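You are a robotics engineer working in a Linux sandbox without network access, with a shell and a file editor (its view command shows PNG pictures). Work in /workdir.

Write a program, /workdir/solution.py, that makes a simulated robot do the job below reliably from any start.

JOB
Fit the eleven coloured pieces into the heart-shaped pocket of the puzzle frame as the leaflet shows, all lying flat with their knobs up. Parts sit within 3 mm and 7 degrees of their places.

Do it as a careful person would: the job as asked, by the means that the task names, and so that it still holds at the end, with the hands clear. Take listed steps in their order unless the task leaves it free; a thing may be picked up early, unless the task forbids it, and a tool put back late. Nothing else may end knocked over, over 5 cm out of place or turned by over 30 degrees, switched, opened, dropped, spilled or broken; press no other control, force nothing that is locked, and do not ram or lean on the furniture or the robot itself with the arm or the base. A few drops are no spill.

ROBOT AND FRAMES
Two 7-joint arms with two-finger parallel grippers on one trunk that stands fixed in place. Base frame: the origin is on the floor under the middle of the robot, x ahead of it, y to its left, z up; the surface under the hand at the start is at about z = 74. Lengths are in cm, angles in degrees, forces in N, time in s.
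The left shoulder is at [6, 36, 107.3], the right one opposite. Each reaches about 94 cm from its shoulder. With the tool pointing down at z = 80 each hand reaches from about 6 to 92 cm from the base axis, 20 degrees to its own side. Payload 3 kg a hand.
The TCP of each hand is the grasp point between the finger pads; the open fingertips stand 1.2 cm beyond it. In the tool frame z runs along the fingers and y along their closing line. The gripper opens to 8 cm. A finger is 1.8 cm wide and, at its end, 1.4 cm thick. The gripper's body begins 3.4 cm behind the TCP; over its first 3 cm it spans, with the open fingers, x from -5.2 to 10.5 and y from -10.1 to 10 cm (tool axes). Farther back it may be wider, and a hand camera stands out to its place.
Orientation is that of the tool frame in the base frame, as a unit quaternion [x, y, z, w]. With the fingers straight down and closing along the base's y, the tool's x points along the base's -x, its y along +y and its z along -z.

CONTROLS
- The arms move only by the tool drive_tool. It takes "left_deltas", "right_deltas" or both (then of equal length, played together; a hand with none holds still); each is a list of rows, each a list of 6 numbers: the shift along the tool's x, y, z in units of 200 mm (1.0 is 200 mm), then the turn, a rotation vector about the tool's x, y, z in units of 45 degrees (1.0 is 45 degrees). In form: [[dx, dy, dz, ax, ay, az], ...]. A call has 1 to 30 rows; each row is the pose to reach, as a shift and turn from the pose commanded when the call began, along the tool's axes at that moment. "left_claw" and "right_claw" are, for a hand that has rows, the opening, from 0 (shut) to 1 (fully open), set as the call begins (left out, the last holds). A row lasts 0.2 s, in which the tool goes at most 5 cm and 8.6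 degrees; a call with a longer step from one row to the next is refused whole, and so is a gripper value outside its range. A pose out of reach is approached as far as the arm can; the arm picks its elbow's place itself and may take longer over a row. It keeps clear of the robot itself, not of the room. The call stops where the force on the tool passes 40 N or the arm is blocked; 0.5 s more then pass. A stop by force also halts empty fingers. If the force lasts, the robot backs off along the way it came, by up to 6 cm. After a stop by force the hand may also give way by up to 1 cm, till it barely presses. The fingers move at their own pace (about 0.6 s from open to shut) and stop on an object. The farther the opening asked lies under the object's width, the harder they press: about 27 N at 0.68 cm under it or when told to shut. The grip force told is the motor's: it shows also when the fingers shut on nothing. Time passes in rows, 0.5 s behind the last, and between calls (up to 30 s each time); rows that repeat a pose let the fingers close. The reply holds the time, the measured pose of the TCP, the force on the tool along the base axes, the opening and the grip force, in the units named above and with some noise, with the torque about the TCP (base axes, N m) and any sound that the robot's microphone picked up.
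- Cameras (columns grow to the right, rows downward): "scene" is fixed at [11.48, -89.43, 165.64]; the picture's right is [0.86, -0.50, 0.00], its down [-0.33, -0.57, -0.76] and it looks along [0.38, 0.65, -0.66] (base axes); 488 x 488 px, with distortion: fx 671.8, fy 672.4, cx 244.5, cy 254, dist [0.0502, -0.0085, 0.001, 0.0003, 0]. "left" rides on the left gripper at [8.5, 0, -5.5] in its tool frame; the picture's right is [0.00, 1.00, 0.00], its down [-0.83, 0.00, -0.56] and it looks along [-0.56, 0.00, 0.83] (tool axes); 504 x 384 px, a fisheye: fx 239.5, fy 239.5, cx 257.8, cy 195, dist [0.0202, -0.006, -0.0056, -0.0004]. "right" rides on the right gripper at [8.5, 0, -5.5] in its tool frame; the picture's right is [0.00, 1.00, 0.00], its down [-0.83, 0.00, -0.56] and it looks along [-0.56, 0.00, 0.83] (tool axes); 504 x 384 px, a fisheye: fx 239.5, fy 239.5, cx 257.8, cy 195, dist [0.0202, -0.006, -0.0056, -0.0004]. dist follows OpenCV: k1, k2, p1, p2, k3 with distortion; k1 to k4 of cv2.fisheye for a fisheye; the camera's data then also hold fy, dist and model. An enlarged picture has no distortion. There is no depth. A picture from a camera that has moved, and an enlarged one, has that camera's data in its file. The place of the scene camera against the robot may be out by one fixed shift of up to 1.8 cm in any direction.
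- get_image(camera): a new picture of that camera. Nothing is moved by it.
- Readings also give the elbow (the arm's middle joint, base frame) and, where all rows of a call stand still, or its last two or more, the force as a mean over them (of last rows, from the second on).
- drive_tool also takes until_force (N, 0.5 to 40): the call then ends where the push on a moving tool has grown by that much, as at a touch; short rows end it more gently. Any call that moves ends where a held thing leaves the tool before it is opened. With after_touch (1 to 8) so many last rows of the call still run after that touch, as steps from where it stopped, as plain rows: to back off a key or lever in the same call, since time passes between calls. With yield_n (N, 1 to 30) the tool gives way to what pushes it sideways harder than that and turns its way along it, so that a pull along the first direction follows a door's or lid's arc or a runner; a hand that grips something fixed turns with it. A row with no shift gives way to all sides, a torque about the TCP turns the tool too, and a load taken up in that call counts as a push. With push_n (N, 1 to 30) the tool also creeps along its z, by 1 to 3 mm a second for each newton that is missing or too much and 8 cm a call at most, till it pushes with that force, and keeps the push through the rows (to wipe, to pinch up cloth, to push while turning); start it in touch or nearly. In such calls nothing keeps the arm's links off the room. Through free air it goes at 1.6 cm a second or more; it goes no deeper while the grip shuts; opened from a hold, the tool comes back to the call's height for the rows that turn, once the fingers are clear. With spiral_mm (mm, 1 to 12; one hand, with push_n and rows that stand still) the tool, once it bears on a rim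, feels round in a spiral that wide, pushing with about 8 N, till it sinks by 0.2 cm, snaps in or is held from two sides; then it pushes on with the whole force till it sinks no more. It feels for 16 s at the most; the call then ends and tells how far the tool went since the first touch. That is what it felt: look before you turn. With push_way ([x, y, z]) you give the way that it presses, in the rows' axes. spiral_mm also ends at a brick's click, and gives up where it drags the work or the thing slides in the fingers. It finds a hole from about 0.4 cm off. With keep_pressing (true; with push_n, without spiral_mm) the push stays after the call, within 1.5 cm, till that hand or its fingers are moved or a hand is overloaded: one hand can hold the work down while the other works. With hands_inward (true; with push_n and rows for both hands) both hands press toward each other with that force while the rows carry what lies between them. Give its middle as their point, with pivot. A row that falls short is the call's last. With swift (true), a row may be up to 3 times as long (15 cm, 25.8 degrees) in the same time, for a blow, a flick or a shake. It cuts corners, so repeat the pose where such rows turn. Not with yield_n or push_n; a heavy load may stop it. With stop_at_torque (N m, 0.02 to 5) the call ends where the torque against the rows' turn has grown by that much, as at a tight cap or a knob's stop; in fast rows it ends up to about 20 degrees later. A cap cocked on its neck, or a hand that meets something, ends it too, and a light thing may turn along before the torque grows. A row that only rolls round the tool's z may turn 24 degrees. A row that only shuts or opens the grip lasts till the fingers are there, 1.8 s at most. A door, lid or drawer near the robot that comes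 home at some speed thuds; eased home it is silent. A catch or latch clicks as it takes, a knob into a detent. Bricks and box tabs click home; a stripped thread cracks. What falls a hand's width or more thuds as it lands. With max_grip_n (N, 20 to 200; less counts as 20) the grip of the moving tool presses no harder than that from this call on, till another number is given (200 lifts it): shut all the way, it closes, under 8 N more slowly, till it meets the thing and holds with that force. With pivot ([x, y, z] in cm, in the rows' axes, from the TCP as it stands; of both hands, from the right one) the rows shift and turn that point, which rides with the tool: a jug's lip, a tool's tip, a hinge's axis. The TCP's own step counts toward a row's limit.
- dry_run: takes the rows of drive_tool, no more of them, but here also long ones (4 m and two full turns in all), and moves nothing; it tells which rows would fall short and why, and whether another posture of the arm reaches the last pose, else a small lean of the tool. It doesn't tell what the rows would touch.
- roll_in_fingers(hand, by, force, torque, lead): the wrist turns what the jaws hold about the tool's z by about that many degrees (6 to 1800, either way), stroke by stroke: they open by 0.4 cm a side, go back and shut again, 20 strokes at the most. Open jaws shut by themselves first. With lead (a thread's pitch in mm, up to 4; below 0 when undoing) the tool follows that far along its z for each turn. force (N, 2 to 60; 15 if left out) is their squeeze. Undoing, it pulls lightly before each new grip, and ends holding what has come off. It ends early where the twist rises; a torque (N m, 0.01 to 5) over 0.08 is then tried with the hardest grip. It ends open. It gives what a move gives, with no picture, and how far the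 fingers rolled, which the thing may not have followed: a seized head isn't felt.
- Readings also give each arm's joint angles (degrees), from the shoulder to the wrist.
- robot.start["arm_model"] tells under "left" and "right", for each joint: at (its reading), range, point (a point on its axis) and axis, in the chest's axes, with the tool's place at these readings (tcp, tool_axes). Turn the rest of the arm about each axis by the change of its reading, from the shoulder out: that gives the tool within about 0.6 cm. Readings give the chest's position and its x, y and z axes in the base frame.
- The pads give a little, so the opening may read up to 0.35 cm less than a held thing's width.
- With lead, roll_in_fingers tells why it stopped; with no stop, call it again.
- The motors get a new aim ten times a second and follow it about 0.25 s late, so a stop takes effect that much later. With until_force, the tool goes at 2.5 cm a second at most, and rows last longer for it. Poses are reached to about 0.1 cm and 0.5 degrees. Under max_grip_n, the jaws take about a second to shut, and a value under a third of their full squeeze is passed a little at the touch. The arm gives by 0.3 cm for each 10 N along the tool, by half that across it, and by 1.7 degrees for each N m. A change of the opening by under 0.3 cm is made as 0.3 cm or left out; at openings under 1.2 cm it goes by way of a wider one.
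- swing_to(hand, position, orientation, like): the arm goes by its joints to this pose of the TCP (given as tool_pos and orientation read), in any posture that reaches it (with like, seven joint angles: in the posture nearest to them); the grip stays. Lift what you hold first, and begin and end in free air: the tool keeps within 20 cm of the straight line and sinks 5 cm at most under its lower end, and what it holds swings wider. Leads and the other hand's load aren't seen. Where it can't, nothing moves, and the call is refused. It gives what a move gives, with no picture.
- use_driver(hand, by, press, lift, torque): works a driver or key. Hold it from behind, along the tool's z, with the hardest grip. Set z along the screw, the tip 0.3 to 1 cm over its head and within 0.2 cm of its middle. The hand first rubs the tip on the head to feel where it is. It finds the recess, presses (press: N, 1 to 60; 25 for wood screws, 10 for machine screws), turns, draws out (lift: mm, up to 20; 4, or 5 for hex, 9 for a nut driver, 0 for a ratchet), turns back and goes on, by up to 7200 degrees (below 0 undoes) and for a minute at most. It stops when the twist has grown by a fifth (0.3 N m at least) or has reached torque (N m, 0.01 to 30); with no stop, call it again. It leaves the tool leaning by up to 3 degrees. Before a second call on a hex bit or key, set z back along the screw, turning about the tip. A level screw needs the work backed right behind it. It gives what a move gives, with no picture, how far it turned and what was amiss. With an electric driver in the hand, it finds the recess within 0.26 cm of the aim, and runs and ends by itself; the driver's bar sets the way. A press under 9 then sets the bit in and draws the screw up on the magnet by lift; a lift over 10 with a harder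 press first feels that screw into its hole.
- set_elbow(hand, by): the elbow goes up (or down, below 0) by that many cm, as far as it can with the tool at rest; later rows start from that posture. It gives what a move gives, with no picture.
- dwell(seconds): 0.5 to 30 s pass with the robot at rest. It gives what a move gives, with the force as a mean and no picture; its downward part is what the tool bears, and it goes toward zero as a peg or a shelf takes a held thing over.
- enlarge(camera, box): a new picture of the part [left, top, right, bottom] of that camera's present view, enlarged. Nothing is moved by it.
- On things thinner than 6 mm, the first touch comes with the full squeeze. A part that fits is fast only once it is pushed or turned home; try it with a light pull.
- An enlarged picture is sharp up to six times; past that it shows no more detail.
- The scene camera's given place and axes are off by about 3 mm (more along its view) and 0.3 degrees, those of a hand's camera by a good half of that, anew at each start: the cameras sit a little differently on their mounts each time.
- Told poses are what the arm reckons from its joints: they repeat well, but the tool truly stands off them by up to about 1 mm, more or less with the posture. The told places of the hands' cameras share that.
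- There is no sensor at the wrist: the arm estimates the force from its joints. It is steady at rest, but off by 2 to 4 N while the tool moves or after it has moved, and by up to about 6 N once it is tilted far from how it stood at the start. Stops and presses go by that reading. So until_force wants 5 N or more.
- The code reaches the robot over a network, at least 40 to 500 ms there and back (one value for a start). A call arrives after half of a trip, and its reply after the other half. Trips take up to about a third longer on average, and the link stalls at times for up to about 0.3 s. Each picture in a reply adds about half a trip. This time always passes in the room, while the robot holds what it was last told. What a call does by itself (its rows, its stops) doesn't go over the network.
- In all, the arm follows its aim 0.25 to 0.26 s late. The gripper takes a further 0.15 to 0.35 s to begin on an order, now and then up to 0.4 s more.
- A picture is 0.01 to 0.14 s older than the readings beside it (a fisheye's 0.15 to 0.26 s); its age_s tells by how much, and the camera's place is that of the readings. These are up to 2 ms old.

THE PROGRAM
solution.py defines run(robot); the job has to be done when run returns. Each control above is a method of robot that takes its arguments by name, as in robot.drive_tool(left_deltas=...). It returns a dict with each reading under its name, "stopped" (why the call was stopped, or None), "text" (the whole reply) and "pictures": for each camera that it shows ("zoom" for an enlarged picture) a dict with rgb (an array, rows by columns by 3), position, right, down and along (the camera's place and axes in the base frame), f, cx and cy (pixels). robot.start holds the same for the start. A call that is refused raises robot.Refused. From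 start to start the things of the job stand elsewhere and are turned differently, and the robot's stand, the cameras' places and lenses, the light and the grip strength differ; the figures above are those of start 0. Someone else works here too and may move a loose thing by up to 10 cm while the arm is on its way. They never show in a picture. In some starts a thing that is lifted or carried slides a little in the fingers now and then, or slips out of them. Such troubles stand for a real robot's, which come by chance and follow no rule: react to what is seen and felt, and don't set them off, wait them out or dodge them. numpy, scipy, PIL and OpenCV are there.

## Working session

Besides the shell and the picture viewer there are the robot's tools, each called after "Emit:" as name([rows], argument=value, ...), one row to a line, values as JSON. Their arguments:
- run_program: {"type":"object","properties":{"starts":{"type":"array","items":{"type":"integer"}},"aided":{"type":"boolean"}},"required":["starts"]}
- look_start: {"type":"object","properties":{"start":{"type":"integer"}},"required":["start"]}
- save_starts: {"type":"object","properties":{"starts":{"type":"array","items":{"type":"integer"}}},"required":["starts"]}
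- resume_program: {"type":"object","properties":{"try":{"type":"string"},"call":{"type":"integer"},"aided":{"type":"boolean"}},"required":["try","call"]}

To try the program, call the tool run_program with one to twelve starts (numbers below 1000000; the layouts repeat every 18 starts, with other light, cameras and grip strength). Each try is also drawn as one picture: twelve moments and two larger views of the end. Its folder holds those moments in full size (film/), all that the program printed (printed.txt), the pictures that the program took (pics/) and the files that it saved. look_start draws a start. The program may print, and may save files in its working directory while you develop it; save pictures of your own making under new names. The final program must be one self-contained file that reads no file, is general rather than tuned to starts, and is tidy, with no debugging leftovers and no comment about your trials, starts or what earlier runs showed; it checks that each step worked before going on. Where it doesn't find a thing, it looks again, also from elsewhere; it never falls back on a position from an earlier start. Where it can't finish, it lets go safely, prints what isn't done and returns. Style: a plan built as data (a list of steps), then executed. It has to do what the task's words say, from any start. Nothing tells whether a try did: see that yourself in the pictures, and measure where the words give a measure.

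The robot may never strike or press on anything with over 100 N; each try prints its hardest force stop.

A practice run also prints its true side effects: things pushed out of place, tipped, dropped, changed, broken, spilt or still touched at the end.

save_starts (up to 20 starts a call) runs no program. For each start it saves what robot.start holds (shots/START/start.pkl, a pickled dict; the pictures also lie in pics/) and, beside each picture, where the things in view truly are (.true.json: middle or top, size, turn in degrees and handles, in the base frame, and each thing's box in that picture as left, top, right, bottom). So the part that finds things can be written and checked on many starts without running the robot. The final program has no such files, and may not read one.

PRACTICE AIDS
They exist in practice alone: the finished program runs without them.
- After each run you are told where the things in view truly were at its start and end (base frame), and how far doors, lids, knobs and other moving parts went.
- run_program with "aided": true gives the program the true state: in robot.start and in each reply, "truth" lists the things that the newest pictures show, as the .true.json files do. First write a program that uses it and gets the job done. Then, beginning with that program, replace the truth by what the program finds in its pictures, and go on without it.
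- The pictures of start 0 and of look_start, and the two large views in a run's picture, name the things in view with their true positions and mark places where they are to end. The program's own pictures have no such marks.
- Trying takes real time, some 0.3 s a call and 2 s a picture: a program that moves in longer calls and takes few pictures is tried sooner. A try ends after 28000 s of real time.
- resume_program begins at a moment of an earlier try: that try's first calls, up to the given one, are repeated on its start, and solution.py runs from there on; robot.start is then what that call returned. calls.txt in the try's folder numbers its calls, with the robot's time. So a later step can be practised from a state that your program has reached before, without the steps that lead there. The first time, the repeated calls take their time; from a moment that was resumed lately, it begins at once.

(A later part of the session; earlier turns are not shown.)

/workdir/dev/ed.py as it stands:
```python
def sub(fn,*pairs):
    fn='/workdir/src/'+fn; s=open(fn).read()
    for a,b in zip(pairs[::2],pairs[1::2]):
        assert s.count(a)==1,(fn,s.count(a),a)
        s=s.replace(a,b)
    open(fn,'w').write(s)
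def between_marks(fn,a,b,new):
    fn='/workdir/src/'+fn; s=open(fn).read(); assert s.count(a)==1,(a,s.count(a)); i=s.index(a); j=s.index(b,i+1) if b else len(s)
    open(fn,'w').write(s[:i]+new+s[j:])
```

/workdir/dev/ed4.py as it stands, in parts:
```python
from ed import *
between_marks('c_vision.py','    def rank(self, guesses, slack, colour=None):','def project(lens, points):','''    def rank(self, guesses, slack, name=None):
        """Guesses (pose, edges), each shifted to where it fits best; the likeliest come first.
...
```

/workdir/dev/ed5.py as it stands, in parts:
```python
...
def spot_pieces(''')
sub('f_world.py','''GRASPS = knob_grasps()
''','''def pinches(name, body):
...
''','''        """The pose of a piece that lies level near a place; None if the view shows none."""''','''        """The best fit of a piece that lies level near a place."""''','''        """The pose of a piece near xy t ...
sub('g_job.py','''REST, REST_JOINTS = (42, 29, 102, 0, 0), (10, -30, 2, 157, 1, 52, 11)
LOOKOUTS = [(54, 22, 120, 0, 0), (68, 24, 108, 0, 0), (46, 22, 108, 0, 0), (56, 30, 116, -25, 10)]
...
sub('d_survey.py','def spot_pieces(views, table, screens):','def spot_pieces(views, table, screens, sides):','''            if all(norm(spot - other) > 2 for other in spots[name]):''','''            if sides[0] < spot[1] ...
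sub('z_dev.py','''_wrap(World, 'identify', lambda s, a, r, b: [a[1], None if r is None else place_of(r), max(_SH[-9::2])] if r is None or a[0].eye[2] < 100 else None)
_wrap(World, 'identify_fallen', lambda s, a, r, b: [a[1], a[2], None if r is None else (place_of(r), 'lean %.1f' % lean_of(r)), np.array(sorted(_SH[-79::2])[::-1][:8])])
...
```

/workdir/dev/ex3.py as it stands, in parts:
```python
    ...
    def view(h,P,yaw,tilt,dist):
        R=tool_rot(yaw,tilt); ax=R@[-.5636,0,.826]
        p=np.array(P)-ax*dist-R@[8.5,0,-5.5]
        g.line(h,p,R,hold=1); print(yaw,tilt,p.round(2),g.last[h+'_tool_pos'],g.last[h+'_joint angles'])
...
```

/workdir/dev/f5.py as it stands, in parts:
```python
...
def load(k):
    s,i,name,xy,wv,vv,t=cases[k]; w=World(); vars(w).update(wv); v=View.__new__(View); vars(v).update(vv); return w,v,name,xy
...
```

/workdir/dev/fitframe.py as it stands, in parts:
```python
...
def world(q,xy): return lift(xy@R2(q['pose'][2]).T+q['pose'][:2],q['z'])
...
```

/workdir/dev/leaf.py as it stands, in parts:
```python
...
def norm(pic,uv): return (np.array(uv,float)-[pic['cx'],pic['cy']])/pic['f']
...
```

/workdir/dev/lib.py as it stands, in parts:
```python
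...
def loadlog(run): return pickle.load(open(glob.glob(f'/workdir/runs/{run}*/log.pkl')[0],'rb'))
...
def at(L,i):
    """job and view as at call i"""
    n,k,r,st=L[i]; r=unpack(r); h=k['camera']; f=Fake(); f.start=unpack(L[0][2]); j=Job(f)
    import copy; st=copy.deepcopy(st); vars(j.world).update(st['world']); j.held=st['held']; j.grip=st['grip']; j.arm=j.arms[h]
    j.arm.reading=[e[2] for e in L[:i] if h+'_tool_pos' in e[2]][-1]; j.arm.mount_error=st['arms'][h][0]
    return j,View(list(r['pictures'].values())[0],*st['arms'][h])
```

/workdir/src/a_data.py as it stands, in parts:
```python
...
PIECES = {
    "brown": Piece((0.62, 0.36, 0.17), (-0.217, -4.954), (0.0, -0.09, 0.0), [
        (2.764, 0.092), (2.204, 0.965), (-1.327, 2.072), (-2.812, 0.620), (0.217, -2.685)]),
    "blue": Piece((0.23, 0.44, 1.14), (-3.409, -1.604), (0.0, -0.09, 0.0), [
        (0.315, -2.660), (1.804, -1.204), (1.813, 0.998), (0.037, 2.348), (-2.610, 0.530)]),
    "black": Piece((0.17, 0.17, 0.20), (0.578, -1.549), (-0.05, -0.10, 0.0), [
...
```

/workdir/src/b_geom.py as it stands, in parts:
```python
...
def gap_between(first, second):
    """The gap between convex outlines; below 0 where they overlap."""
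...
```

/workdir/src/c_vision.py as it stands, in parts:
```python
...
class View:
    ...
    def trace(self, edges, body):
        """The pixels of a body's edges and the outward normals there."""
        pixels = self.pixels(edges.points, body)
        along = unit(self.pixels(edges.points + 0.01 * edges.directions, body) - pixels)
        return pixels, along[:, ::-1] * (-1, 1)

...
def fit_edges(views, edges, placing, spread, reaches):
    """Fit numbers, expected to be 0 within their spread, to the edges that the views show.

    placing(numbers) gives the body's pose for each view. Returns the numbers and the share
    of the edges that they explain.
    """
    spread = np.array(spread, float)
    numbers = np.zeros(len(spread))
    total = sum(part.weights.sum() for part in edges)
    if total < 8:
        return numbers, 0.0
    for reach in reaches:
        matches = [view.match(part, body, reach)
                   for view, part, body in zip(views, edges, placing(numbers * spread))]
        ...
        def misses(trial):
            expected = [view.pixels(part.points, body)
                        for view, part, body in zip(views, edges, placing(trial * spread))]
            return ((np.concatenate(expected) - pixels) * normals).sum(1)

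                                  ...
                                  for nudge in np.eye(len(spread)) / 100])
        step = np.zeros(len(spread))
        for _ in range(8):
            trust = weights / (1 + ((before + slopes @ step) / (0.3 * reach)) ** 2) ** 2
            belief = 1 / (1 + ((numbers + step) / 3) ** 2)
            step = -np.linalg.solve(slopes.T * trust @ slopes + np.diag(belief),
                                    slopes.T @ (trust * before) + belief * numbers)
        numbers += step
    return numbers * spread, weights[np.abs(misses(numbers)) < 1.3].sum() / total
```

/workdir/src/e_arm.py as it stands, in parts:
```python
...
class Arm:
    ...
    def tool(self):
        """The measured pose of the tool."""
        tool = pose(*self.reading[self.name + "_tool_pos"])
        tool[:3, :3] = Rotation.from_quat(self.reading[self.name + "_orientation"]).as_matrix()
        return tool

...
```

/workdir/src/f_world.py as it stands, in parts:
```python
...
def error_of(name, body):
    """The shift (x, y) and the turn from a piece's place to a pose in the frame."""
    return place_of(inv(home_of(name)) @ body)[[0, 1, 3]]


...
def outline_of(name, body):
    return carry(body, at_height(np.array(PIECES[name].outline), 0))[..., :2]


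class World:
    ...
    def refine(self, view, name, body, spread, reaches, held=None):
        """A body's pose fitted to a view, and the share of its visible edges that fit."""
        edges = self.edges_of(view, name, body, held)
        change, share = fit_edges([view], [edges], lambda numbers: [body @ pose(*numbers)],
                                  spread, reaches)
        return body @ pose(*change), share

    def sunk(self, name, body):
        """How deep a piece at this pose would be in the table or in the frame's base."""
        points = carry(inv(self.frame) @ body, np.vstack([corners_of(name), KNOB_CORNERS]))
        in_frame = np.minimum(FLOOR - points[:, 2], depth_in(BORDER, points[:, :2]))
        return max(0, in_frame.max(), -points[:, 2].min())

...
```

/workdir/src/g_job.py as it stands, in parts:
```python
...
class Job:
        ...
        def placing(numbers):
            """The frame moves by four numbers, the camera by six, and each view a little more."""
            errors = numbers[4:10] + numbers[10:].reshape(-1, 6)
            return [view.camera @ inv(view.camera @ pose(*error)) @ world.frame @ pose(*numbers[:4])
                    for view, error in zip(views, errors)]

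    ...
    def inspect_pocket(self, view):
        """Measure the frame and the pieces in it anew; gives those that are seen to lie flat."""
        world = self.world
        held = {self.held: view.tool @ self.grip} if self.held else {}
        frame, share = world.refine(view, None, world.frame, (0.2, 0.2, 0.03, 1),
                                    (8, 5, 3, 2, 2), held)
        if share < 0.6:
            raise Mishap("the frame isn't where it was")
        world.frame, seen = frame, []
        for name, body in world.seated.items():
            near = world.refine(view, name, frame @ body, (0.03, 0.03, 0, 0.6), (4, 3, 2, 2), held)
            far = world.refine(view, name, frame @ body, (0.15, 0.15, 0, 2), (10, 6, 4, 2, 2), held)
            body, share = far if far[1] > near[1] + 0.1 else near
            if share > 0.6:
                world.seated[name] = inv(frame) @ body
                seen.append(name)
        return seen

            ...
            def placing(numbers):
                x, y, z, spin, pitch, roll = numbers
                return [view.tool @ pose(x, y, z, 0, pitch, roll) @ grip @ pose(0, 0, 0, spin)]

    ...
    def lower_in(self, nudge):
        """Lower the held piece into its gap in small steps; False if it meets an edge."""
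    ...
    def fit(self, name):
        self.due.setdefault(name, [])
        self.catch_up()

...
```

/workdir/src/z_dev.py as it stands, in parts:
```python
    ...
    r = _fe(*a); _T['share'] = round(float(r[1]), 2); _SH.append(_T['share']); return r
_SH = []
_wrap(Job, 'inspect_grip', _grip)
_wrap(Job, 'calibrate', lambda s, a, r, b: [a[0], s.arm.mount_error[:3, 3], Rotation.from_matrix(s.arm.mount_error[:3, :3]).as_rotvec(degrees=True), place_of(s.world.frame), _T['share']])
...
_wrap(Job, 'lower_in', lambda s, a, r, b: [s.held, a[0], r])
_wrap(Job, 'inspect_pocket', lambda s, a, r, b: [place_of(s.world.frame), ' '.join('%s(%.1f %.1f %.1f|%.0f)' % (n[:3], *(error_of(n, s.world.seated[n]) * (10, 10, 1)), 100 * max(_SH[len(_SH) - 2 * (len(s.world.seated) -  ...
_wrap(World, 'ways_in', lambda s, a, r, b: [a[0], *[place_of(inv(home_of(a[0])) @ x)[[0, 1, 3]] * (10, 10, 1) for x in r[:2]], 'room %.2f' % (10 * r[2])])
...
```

View /workdir/dev/t.png

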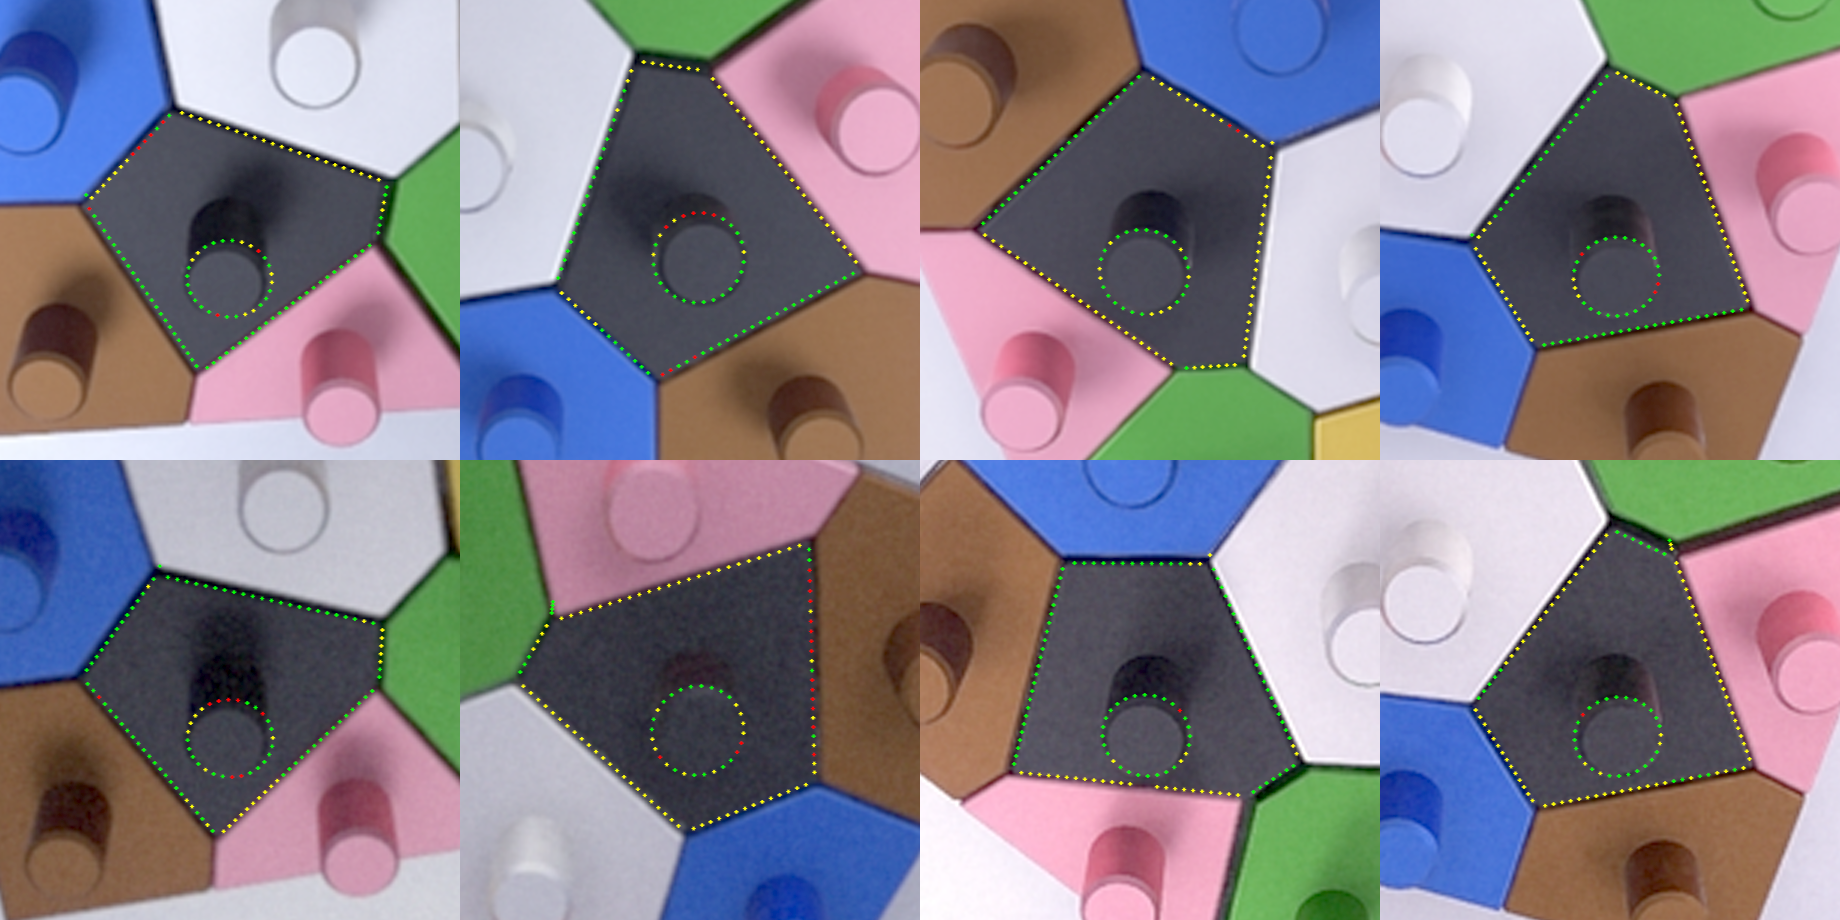

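```bash
cd /workdir/dev; python3 - <<'E'
exec(open('ed.py').read())
sub('c_vision.py','''    return numbers * spread, weights[np.abs(misses(numbers)) < 1.3].sum() / total
''','''    return numbers * spread, weights[np.abs(misses(numbers)) < 0.65 * reaches[-1]].sum() / total
''','''    placing(numbers) gives the body's pose for each view. Returns the numbers and the share
    of the edges that they explain.
''','''    placing(numbers) gives the body's pose for each view; reaches tell how many pixels far the
    edges are sought in each round. Returns the numbers and the share of edges that they explain.
''')
E
cat > b2.py <<'E'
exec(open('lib.py').read())
import re
D={56:(0,-.7),57:(-.4,-.5),58:(0,-.7),59:(-.2,-.6),61:(-.5,-1.3),62:(-.4,-1.2),63:(.1,-1.6),64:(.2,.2),65:(-.7,-.5),66:(.5,-.7),67:(-.1,-1.9),68:(.1,-.2)}
for s in D:
    L=loadlog(f'020_start{s}'); t=open(f'/workdir/runs/020_start{s}/trace.txt').read()
    idx=[int(m) for m in re.findall(r'#(\d+) inspect_pocket.*bla\(',t)]; out=[]; cur=None
    for i in idx:
        j,v=at(L,i); w=j.world
        if cur is None: cur=w.seated['black']; first=error_of('black',cur)[:2]*10
        j.inspect_pocket(v); held={j.held:v.tool@j.grip} if j.held else {}
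        w.seated['black']=cur
        near=w.refine(v,'black',w.frame@cur,(.03,.03,0,.6),(6,6),held); far=w.refine(v,'black',w.frame@cur,(.15,.15,0,2),(10,6,6),held)
        b,sh=far if far[1]>near[1]+.1 else near
        if sh>.6: cur=inv(w.frame)@b
        out.append([*error_of('black',cur)[:2]*10,sh])
    o=np.array(out); print(s,D[s],'held',first.round(1),' '.join('%.1f,%.1f'%tuple(k[:2]) for k in o[[0,1,3,7,9,-2,-1]]),'max %.1f'%norm(o[:,:2],axis=1).max(),'shares',np.sort(o[:,2])[:2].round(2),o[-2:,2].round(2))
E
python3 b2.py
```

```text
56 (0, -0.7) held [ 0.7 -0.7] 0.4,-1.7 0.4,-1.8 -0.3,-1.0 -0.2,-1.3 -0.2,-1.4 0.2,-2.5 0.1,-2.4 max 2.9 shares [0. 0.] [0.9  0.87]
57 (-0.4, -0.5) held [-0.2 -0.3] -0.7,-1.4 -1.0,-1.7 -0.7,-2.1 -0.8,-1.6 -0.1,-1.4 -0.8,-2.2 -0.9,-0.6 max 2.4 shares [0.   0.83] [0.9  0.83]
58 (0, -0.7) held [-0.5 -0.9] -0.8,-1.2 -0.8,-1.3 -1.0,-1.0 -1.5,0.5 -1.9,0.2 -1.2,-1.6 -1.3,-1.2 max 2.5 shares [0.   0.63] [0.9  0.83]
59 (-0.2, -0.6) held [-0.2 -0.1] -0.9,-0.0 -0.8,-0.3 -0.6,-0.1 -0.2,0.0 0.6,0.8 -1.0,-0.1 -0.8,-1.8 max 1.9 shares [0.   0.72] [0.93 0.86]
61 (-0.5, -1.3) held [-0.2 -0.4] -0.3,-1.5 -0.6,-1.7 -0.2,-1.6 -0.9,-1.5 0.1,-0.7 -0.2,-2.1 -1.0,-1.7 max 2.2 shares [0.78 0.79] [0.87 0.91]
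62 (-0.4, -1.2) held [-0.2 -1. ] -0.3,-1.6 -0.7,-1.7 -0.4,-1.4 0.5,-2.1 -0.3,-1.4 0.4,-1.2 -0.7,-1.0 max 2.1 shares [0.   0.61] [0.96 0.84]
63 (0.1, -1.6) held [-0.2 -0.9] 0.2,-1.5 0.0,-1.5 0.6,-1.1 0.3,-1.6 -1.3,-0.4 -1.4,-1.0 0.1,-0.4 max 2.3 shares [0.78 0.86] [0.88 0.86]
64 (0.2, 0.2) held [-0.1 -0.1] -0.1,0.0 -0.3,-0.5 -0.6,-0.4 -0.1,-0.5 -0.7,0.0 0.0,1.5 -0.1,-0.3 max 1.8 shares [0. 0.] [0.96 0.9 ]
65 (-0.7, -0.5) held [-0.2 -1. ] -0.3,-1.1 -0.6,-1.5 -0.6,-1.2 -0.9,-1.6 -0.3,-1.4 0.6,-2.2 0.5,-2.3 max 2.5 shares [0. 0.] [0.99 0.86]
66 (0.5, -0.7) held [-0.1 -0.7] -0.1,-0.4 -0.0,-0.6 0.5,-0.3 0.5,-0.4 0.2,-0.3 0.7,-2.0 0.6,-2.1 max 2.2 shares [0.79 0.81] [0.91 0.88]
67 (-0.1, -1.9) held [-0.4 -0.6] -1.1,-1.4 -1.1,-1.5 -1.2,-1.5 -1.3,-1.6 -2.0,-0.1 0.4,0.3 0.2,-2.5 max 2.6 shares [0.   0.77] [0.77 0.96]
68 (0.1, -0.2) held [-0.1 -0.6] -0.3,-0.4 -0.1,-0.4 -0.1,-0.4 -0.7,-0.4 -0.7,-0.5 -0.5,-0.2 -0.8,-0.1 max 3.2 shares [0.   0.84] [0.91 0.84]
```

```bash
cd /workdir/dev; python3 - <<'E'
exec(open('ed.py').read())
sub('f_world.py','''    def sunk(self, name, body):
''','''    def is_blurred(self, name):
        """Whether a seated piece is as dark as the gaps round it and hemmed in by others."""
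        outline = outline_of(name, self.seated[name])
        gaps = [gap_between(outline, outline_of(other, body))
                for other, body in self.seated.items() if other != name]
        return max(PIECES[name].colour) < 0.3 and np.less(gaps, 0.5).sum() >= 4

    def remeasure(self, view, name, held):
        """The pose of a seated piece in a view, and the share of its edges that fit."""
        body = self.frame @ self.seated[name]
        if self.is_blurred(name):
            return body, self.refine(view, name, body, (0.05, 0.05, 0, 0.6), (6, 6), held)[1]
        near = self.refine(view, name, body, (0.03, 0.03, 0, 0.6), (4, 3, 2, 2), held)
        far = self.refine(view, name, body, (0.15, 0.15, 0, 2), (10, 6, 4, 2, 2), held)
        return far if far[1] > near[1] + 0.1 else near

    def sunk(self, name, body):
''')
sub('g_job.py','''        for name, body in world.seated.items():
            near = world.refine(view, name, frame @ body, (0.03, 0.03, 0, 0.6), (4, 3, 2, 2), held)
            far = world.refine(view, name, frame @ body, (0.15, 0.15, 0, 2), (10, 6, 4, 2, 2), held)
            body, share = far if far[1] > near[1] + 0.1 else near
''','''        for name in world.seated:
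            body, share = world.remeasure(view, name, held)
''')
sub('z_dev.py','100 * max(_SH[len(_SH) - 2 * (len(s.world.seated) - k):][:2]))','100 * _RM.get(n, 0))','_SH = []\n','_SH = []; _RM = {}\n_wrap(World, \'remeasure\', lambda s, a, r, b: _RM.update({a[1]: r[1]}))\n')
E
./build.sh; cat > b3.py <<'E'
exec(open('lib.py').read())
import re,collections
fin=collections.defaultdict(list); fresh=collections.defaultdict(list)
for d in sorted(glob.glob('/workdir/runs/020_*')+glob.glob('/workdir/runs/018_*')):
    L=pickle.load(open(d+'/log.pkl','rb')); t=open(d+'/trace.txt').read()
    idx=[int(m) for m in re.findall(r'#(\d+) inspect_pocket.*bla\(',t)]; cur=None; sh=[]
    for i in idx:
        j,v=at(L,i); w=j.world
        if w.is_blurred('black'): cur=w.seated['black']; break
    for i in idx[-2:]:
        j,v=at(L,i); w=j.world; w.seated['black']=cur; j.inspect_pocket(v); sh.append(w.remeasure(v,'black',{})[1])
    print(d[-7:],(error_of('black',cur)*(10,10,1)).round(1),np.round(sh,2))
    lines=[l for l in t.splitlines() if 'inspect_pocket' in l]
    for k in re.findall(r'(\w+)\((\S+) (\S+) \S+\|(\d+)\)',lines[-1]+lines[-2]): fin[k[0]].append((np.hypot(float(k[1]),float(k[2])),int(k[3])))
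    T=t.splitlines()
    for a,b in zip(T,T[1:]):
        if 'lower_in' in a and 'True' in a and 'inspect_pocket' in b:
            k=re.findall(r'(\w+)\((\S+) (\S+) \S+\|(\d+)\)',b)[-1]; fresh[k[0]].append((np.hypot(float(k[1]),float(k[2])),int(k[3])))
for n in fin: a=np.array(fin[n]); f=np.array(fresh[n]); print(n,'final max err %.1f'%a[:,0].max(),'low shares',np.sort(a[:,1])[:3],'| fresh max err %.1f'%f[:,0].max(),np.sort(f[:,1])[:3])
E
python3 b3.py; grep -c "lower_in.*False" ../runs/020_*/trace.txt ../runs/018_*/trace.txt | grep -v ":0"; grep -h "lower_in.*False" ../runs/020_*/trace.txt ../runs/018_*/trace.txt | cut -c1-80
```

```text
start24 [ 0.1 -0.1 -0.3] [0.92 0.97]
start50 [ 0.6 -0.9 -0.2] [0.92 0.84]
start51 [ 0.3 -0.8  0.2] [0.85 0.91]
start52 [-0.6 -1.   0.2] [0.69 0.87]
start53 [-0.3 -1.   1.1] [0.91 0.83]
start54 [-0.6 -1.2  0.3] [0.91 0.94]
start55 [-0.9 -0.9  0.4] [0.83 0.89]
start60 [ 0.3 -0.2 -0.4] [0.89 0.89]
start56 [-0.5 -1.   0.3] [0.9 1. ]
start57 [-0.9 -1.8 -0.2] [0.9  0.83]
start58 [-0.8 -0.8  0.3] [0.87 0.77]
start59 [-0.3  0.   0.3] [0.91 0.88]
start61 [-0.3 -1.5  0.2] [0.95 0.89]
start62 [ 0.2 -1.3  0.3] [0.96 0.59]
start63 [ 0.9 -1.2  0. ] [0.86 0.87]
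start64 [-1.2 -0.6 -0.1] [0.65 0.9 ]
start65 [-0.3 -1.2 -0.1] [0.99 0.85]
start66 [ 0.6 -0.1 -0.1] [0.98 0.88]
start67 [-1.  -1.3  0.1] [0.73 0.9 ]
start68 [-0.  -0.3  0.4] [0.83 0.85]
bro final max err 1.2 low shares [72. 74. 78.] | fresh max err 0.8 [81. 81. 81.]
blu final max err 1.1 low shares [66. 74. 76.] | fresh max err 1.2 [77. 88. 90.]
bla final max err 2.6 low shares [55. 55. 63.] | fresh max err 1.7 [62. 64. 73.]
pin final max err 1.7 low shares [81. 86. 86.] | fresh max err 1.7 [87. 87. 87.]
ora final max err 1.7 low shares [71. 75. 79.] | fresh max err 1.5 [83. 84. 86.]
whi final max err 1.5 low shares [83. 84. 87.] | fresh max err 1.6 [86. 86. 87.]
gre final max err 2.4 low shares [65. 69. 70.] | fresh max err 2.0 [76. 77. 77.]
pur final max err 1.9 low shares [71. 82. 84.] | fresh max err 1.8 [84. 85. 87.]
tea final max err 1.4 low shares [74. 80. 80.] | fresh max err 1.3 [81. 81. 81.]
yel final max err 1.4 low shares [90. 92. 93.] | fresh max err 1.5 [73. 84. 85.]
red final max err 1.7 low shares [61. 68. 70.] | fresh max err 1.7 [75. 77. 79.]
../runs/020_start62/trace.txt:1
../runs/018_start24/trace.txt:5
../runs/018_start60/trace.txt:7
 470.5 #344 lower_in red (0, 0, 0) False
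 471.6 #288 lower_in purple (0, 0, 0) False
 488.0 #300 lower_in purple (0, 0, 0) False
 504.5 #312 lower_in purple (0.07, 0, 0) False
 524.4 #326 lower_in purple (-0.07, 0, 0) False
 542.5 #339 lower_in purple (0, 0.07, 0) False
 253.3 #148 lower_in black (0, 0, 0) False
 269.7 #163 lower_in black (0, 0, 0) False
 284.8 #177 lower_in black (0.07, 0, 0) False
 300.9 #192 lower_in black (-0.07, 0, 0) False
 317.5 #207 lower_in black (0, 0.07, 0) False
 332.4 #221 lower_in black (0, -0.07, 0) False
 348.5 #236 lower_in black (0, 0, 1.5) False
```

```bash
cd /workdir; ls; ls dev runs | head -120; wc -l src/*
```

```text
dev
pics
runs
shots
solution.py
src
start0
dev:
a.pkl
b.pkl
b1.py
b2.py
b3.py
base.py
build.sh
col.py
drop_hook.py
e1.py
ed.py
ed1.py
ed2.py
ed3.py
ed4.py
ed5.py
ed6.py
ex2.py
ex3.py
ex4.py
ex5.py
ex6.py
ex7.py
f1.py
f2.py
f3.py
f4.py
f5.py
f6.py
f7.py
f8.py
f9.py
fallen.pkl
fitframe.py
fitpieces.py
frameq.pkl
g1.py
g2.py
g3.py
g4.py
g5.py
g6.py
good_013.py
good_018_harness.py
good_020.py
h1.py
h2.py
handprof.py
k1.npy
k1.py
kin.py
layouts.py
leaf.npy
leaf.png
leaf.py
lib.py
lp.py
m0.png
m1.png
meas.py
mont.py
move_hook.py
o1.txt
o2.txt
p1.py
p2.py
pieces.pkl
q.py
q1.py
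replay.py
s1.npy
s1.py
s2.py
src_014
st.py
t.png
t2.png
tile.py
true.pkl
v1.py
v2.py
v3.py
v4.py

runs:
002_start1
003_start16
004_start1
005_start1
006_start1
007_start1
008_start1
009_start23
009_start24
009_start25
009_start27
009_start28
009_start29
009_start31
009_start34
010_start6
012_start1
012_start16
012_start6
012_start7
013_start36
013_start38
013_start39
013_start40
013_start41
013_start43
013_start44
013_start45
013_start46
013_start47
013_start48
013_start49
014_start1
014_start16
  105 src/a_data.py
  141 src/b_geom.py
  244 src/c_vision.py
   90 src/d_survey.py
  193 src/e_arm.py
  266 src/f_world.py
  605 src/g_job.py
   74 src/z_dev.py
 1718 total
```

```bash
cd /workdir; cat src/a_data.py src/b_geom.py
```

```text
"""Fit the eleven knobbed pieces into the heart-shaped pocket of the puzzle frame.

Lengths are in cm and angles in degrees. A pose is a 4 x 4 matrix. An aim is a place for a
tool, (x, y, z, yaw, tilt, roll): with all angles 0 it points down and its camera is on the
robot's side; a tilt points the fingers toward the camera's side and a roll lifts one of them.
A solid is a convex body, given by its planes. The frame has its origin under its middle and y
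toward the lobes of the heart; a piece has its origin under its knob and, in its place, the
frame's axes.
"""
from collections import namedtuple
from contextlib import suppress
from itertools import product

import cv2
import numpy as np
from numpy.linalg import inv, norm
from scipy.ndimage import gaussian_filter1d, map_coordinates
from scipy.spatial.transform import Rotation

PLAN = [
    ("survey",),
    ("calibrate", "left"),
    ("calibrate", "right"),
    # Step 2 of the leaflet
    ("fit", "brown"),
    ("fit", "blue"),
    ("fit", "black"),
    ("fit", "pink"),
    # Step 3 of the leaflet
    ("fit", "orange"),
    ("fit", "white"),
    ("fit", "green"),
    # Step 4 of the leaflet
    ("fit", "purple"),
    ("fit", "teal"),
    ("fit", "yellow"),
    ("fit", "red"),
    ("check",),
    ("withdraw",),
]

# ------------------------------------------------------------------------------- The puzzle

# colour: red, green and blue as multiples of the table's. home: the knob's place in the frame.
# snug: the shift and turn from there that leave most room for the pieces that follow.
Piece = namedtuple("Piece", "colour home snug outline")
PIECES = {
    "brown": Piece((0.62, 0.36, 0.17), (-0.217, -4.954), (0.0, -0.09, 0.0), [
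        (2.764, 0.092), (2.204, 0.965), (-1.327, 2.072), (-2.812, 0.620), (0.217, -2.685)]),
    "blue": Piece((0.23, 0.44, 1.14), (-3.409, -1.604), (0.0, -0.09, 0.0), [
        (0.315, -2.660), (1.804, -1.204), (1.813, 0.998), (0.037, 2.348), (-2.610, 0.530)]),
    "black": Piece((0.17, 0.17, 0.20), (0.578, -1.549), (-0.05, -0.10, 0.0), [
        (-2.078, 0.935), (-2.087, -1.244), (1.399, -2.337), (1.835, 1.512), (1.211, 2.378)]),
    "pink": Piece((1.34, 0.72, 0.79), (3.610, -2.026), (-0.04, -0.11, -0.4), [
        (2.633, 1.196), (-1.106, 1.944), (-1.543, -1.911), (-0.997, -2.763)]),
    "orange": Piece((1.48, 0.60, 0.13), (-5.861, 1.770), (0.02, -0.11, 0.0), [
        (-0.223, -2.773), (2.442, -0.943), (2.355, 1.100), (1.382, 2.004), (-2.678, 1.628),
        (-2.597, 0.725), (-2.200, -0.375), (-1.534, -1.342)]),
    "white": Piece((1.58, 1.57, 1.50), (-0.854, 1.768), (-0.02, -0.07, 0.0), [
        (-2.556, 1.089), (-2.469, -0.941), (-0.687, -2.296), (2.613, -0.847), (2.715, 0.534),
        (0.835, 2.215)]),
    "green": Piece((0.38, 0.93, 0.27), (4.753, 1.347), (-0.05, -0.13, 0.8), [
        (3.369, 0.216), (-0.516, 2.376), (-2.797, 0.947), (-2.900, -0.444), (-2.264, -1.328),
        (1.565, -2.094), (2.641, -0.919), (3.308, 0.048)]),
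    "purple": Piece((0.65, 0.29, 0.88), (6.429, 4.791), (0.07, -0.07, -1.1), [
        (-1.568, 3.212), (-2.142, -0.987), (1.725, -3.137), (2.029, -2.296), (2.133, -1.132),
        (1.937, 0.022), (1.455, 1.087), (0.718, 1.995), (-0.227, 2.685)]),
    "teal": Piece((0.11, 1.00, 0.90), (-6.046, 5.565), (-0.06, -0.06, 0.0), [
        (-2.545, -2.076), (1.542, -1.698), (2.157, 2.483), (0.932, 2.339), (-0.157, 1.911),
        (-1.101, 1.221), (-1.839, 0.313), (-2.321, -0.752)]),
    "yellow": Piece((1.41, 1.09, 0.34), (2.439, 5.380), (0.03, -0.09, 0.0), [
        (-2.393, 0.376), (-2.399, -1.321), (-0.524, -2.998), (1.753, -1.573), (2.319, 2.566),
        (1.514, 2.661), (0.355, 2.498), (-0.723, 2.045), (-1.651, 1.334)]),
    "red": Piece((1.16, 0.20, 0.18), (-2.362, 5.390), (0.0, 0.0, 0.0), [
        (-1.435, 2.628), (-2.049, -1.549), (-1.085, -2.445), (2.306, -1.319), (2.313, 0.370),
        (1.574, 1.323), (0.646, 2.035), (-0.433, 2.487)]),
}
THICKNESS, KNOB_TOP, KNOB_RADIUS = 1.2, 3.0, 0.65
BEVEL = 0.04  # A piece's edges show this far from its faces.

BORDER = np.array([(-10.6, -9.9), (10.6, -9.9), (10.6, 9.9), (-10.6, 9.9)])
LOBE = [(7.459, 0.376), (8.135, 1.357), (8.539, 2.477), (8.645, 3.663), (8.446, 4.837),
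        (7.955, 5.922), (7.204, 6.846), (6.243, 7.549), (5.135, 7.985), (3.952, 8.124),
        (2.773, 7.957), (1.674, 7.497), (0.730, 6.772)]
CUSP = (0.0, 5.831)
HEART = np.array([(0.0, -7.761), *LOBE, CUSP, *[(-x, y) for x, y in LOBE[::-1]]])
NOTCH = np.array([CUSP, LOBE[-1], (-LOBE[-1][0], LOBE[-1][1])])  # The rim between the lobes.
RIM, FLOOR = 1.87, 1.1  # Heights of the frame's top and of the pocket's floor.

# The leaflet is a tent; its origin is the middle of its front foot, x runs to its back.
LEAFLET_WIDTH, LEAFLET_SECTION = 42.0, [(0.0, 0.0), (19.3, 0.0), (15.3, 26.5)]
TABLE = 74.0

# -------------------------------------------------------------------------------- The robot

SHOULDER = np.array([6.0, 36.0, 107.3])  # The left one.
UPPER_ARM, FOREARM, WRIST_OFFSET, TOOL_LENGTH = 32.66, 39.28, 8.8, 20.7
CAMERA = np.array([[0, -0.826, -0.5636, 8.5], [1, 0, 0, 0], [0, -0.5636, 0.826, -5.5],
                   [0, 0, 0, 1]])
# Boxes (x from, to, y from, to, z from, to) in the tool frame; a finger's y is from its pad.
FINGER = [(-0.9, 0.9, 0.0, 1.45, -0.6, 1.2), (-1.0, 1.0, 0.0, 2.0, -1.5, -0.6),
          (-1.1, 1.1, 0.5, 2.8, -2.3, -1.5), (-1.3, 1.3, 1.0, 3.9, -3.4, -2.3)]
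HAND = [(-2.2, 2.2, -10.1, 10.1, -6.0, -3.4), (-2.8, 2.8, -10.1, 10.1, -11.0, -6.0),
        (-5.2, -3.0, -1.7, 1.7, -8.2, -4.4), (2.8, 10.9, -1.7, 1.7, -9.0, -4.8),
        (-4.4, 4.4, -8.7, 4.4, -15.0, -11.0), (-5.0, 5.0, -5.0, 5.0, -29.0, -15.0)]


# --------------------------------------------------------------------------------- Geometry

def pose(*numbers):
    """The pose for x, y, z, yaw, pitch and roll (0 where left out); arrays give many poses."""
    values = np.stack(np.broadcast_arrays(*numbers, *[0.0] * (6 - len(numbers))), -1)
    turns = Rotation.from_euler("ZYX", values[..., 3:].reshape(-1, 3), degrees=True)
    poses = np.zeros(values.shape[:-1] + (4, 4))
    poses[..., :3, :3] = turns.as_matrix().reshape(values.shape[:-1] + (3, 3))
    poses[..., :3, 3] = values[..., :3]
    poses[..., 3, 3] = 1
    return poses


def place_of(body):
    """The x, y, z and yaw of a pose."""
    return np.r_[body[:3, 3], np.degrees(np.arctan2(body[1, 0], body[0, 0]))]


def lean_of(body):
    """The angle between a pose's z and the vertical."""
    return np.degrees(np.arccos(np.clip(body[2, 2], -1, 1)))


def carry(body, points):
    """Points of a body, in the frame that its pose (or each of many) is given in."""
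    return points @ body[..., :3, :3].swapaxes(-1, -2) + body[..., None, :3, 3]


def wrap(angle):
    return (angle + 180) % 360 - 180


def unit(vectors):
    return vectors / (norm(vectors, axis=-1, keepdims=True) + 1e-9)


def at_height(xy, z):
    return np.column_stack([xy, np.broadcast_to(z, len(xy))])


def circle(radius, count):
    angles = np.linspace(0, 2 * np.pi, count, endpoint=False)
    return radius * np.column_stack([np.cos(angles), np.sin(angles)])


def grid(*axes):
    """All combinations of the values on the axes, one in each row."""
    return np.stack(np.meshgrid(*axes, indexing="ij"), -1).reshape(-1, len(axes)).astype(float)


def outward(outline):
    """The outward normals of the sides of counter-clockwise outlines."""
    along = unit(np.roll(outline, -1, axis=-2) - outline)
    return along[..., ::-1] * (1, -1)


def depth_in(outline, xy):
    """How far points lie inside an outline; below 0 outside."""
    sides = np.roll(outline, -1, axis=0) - outline
    rays = xy[..., None, :] - outline
    share = np.clip((rays * sides).sum(-1) / (sides ** 2).sum(-1), 0, 1)
    distance = norm(rays - share[..., None] * sides, axis=-1).min(-1)
    bearings = np.degrees(np.arctan2(rays[..., 1], rays[..., 0]))
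    winding = wrap(np.roll(bearings, -1, axis=-1) - bearings).sum(-1)
    return np.where(np.abs(winding) > 180, distance, -distance)


def gap_between(first, second):
    """The gap between convex outlines; below 0 where they overlap."""
    def beyond(own, other):
        normals = outward(own)
        nearest = (normals @ other.swapaxes(-1, -2)).min(-1)
        return (nearest - (normals * own).sum(-1)).max(-1)
    return np.maximum(beyond(first, second), beyond(second, first))


def prism(outline, bottom, top):
    outline = np.array(outline, float)
    normals = outward(outline)
    walls = np.column_stack([at_height(normals, 0), -(normals * outline).sum(1)])
    return np.vstack([walls, (0, 0, -1, bottom), (0, 0, 1, -top)])


def block(box):
    x0, x1, y0, y1, z0, z1 = box
    return prism([(x0, y0), (x1, y0), (x1, y1), (x0, y1)], z0, z1)


def skin(box, spacing):
    """Points all over the faces of a box."""
    low, high = np.reshape(box, (3, 2)).T
    points = grid(*[np.linspace(a, b, int((b - a) / spacing) + 2) for a, b in zip(low, high)])
    return points[((points == low) | (points == high)).any(1)]


def distance_to(solid, points):
    """A lower bound of the distance from points to a solid; below 0 inside it."""
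    return (points @ solid[:, :3].T + solid[:, 3]).max(-1)


def hidden(eye, points, solids, margin=0.0):
    """Which points the solids, grown by a margin, hide from the eye."""
    result = np.zeros(len(points), bool)
    for solid in solids:
        start = solid[:, :3] @ eye + solid[:, 3] - margin
        end = points @ solid[:, :3].T + solid[:, 3] - margin
        crossing = start / np.where(start == end, 1e-9, start - end)
        enters = np.where(end <= start, crossing, 0).max(1).clip(0)
        leaves = np.where(end > start, crossing, 1).min(1).clip(None, 1)
        result |= enters < leaves
    return result


def finger_boxes(opening):
    half = opening / 2
    return [(x0, x1, *sorted((side * (half + y0), side * (half + y1))), z0, z1)
            for x0, x1, y0, y1, z0, z1 in FINGER for side in (-1, 1)]


def body_solid(name, body):
    return prism(PIECES[name].outline, BEVEL, THICKNESS - BEVEL) @ inv(body)


KNOB = prism(circle(KNOB_RADIUS, 12), THICKNESS, KNOB_TOP)
KNOB_CORNERS = np.vstack([at_height(circle(KNOB_RADIUS, 12), z) for z in (THICKNESS, KNOB_TOP)])


def knob_solid(body):
    return KNOB @ inv(body)


def corners_of(name):
    """The corners of a piece without its knob, in its own frame."""
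    return np.vstack([at_height(np.array(PIECES[name].outline), z) for z in (0, THICKNESS)])


def leaflet_solid(body):
    tent = prism(LEAFLET_SECTION, -LEAFLET_WIDTH / 2, LEAFLET_WIDTH / 2)
    return tent @ inv(body @ pose(0, 0, 0, 0, 0, 90))
```

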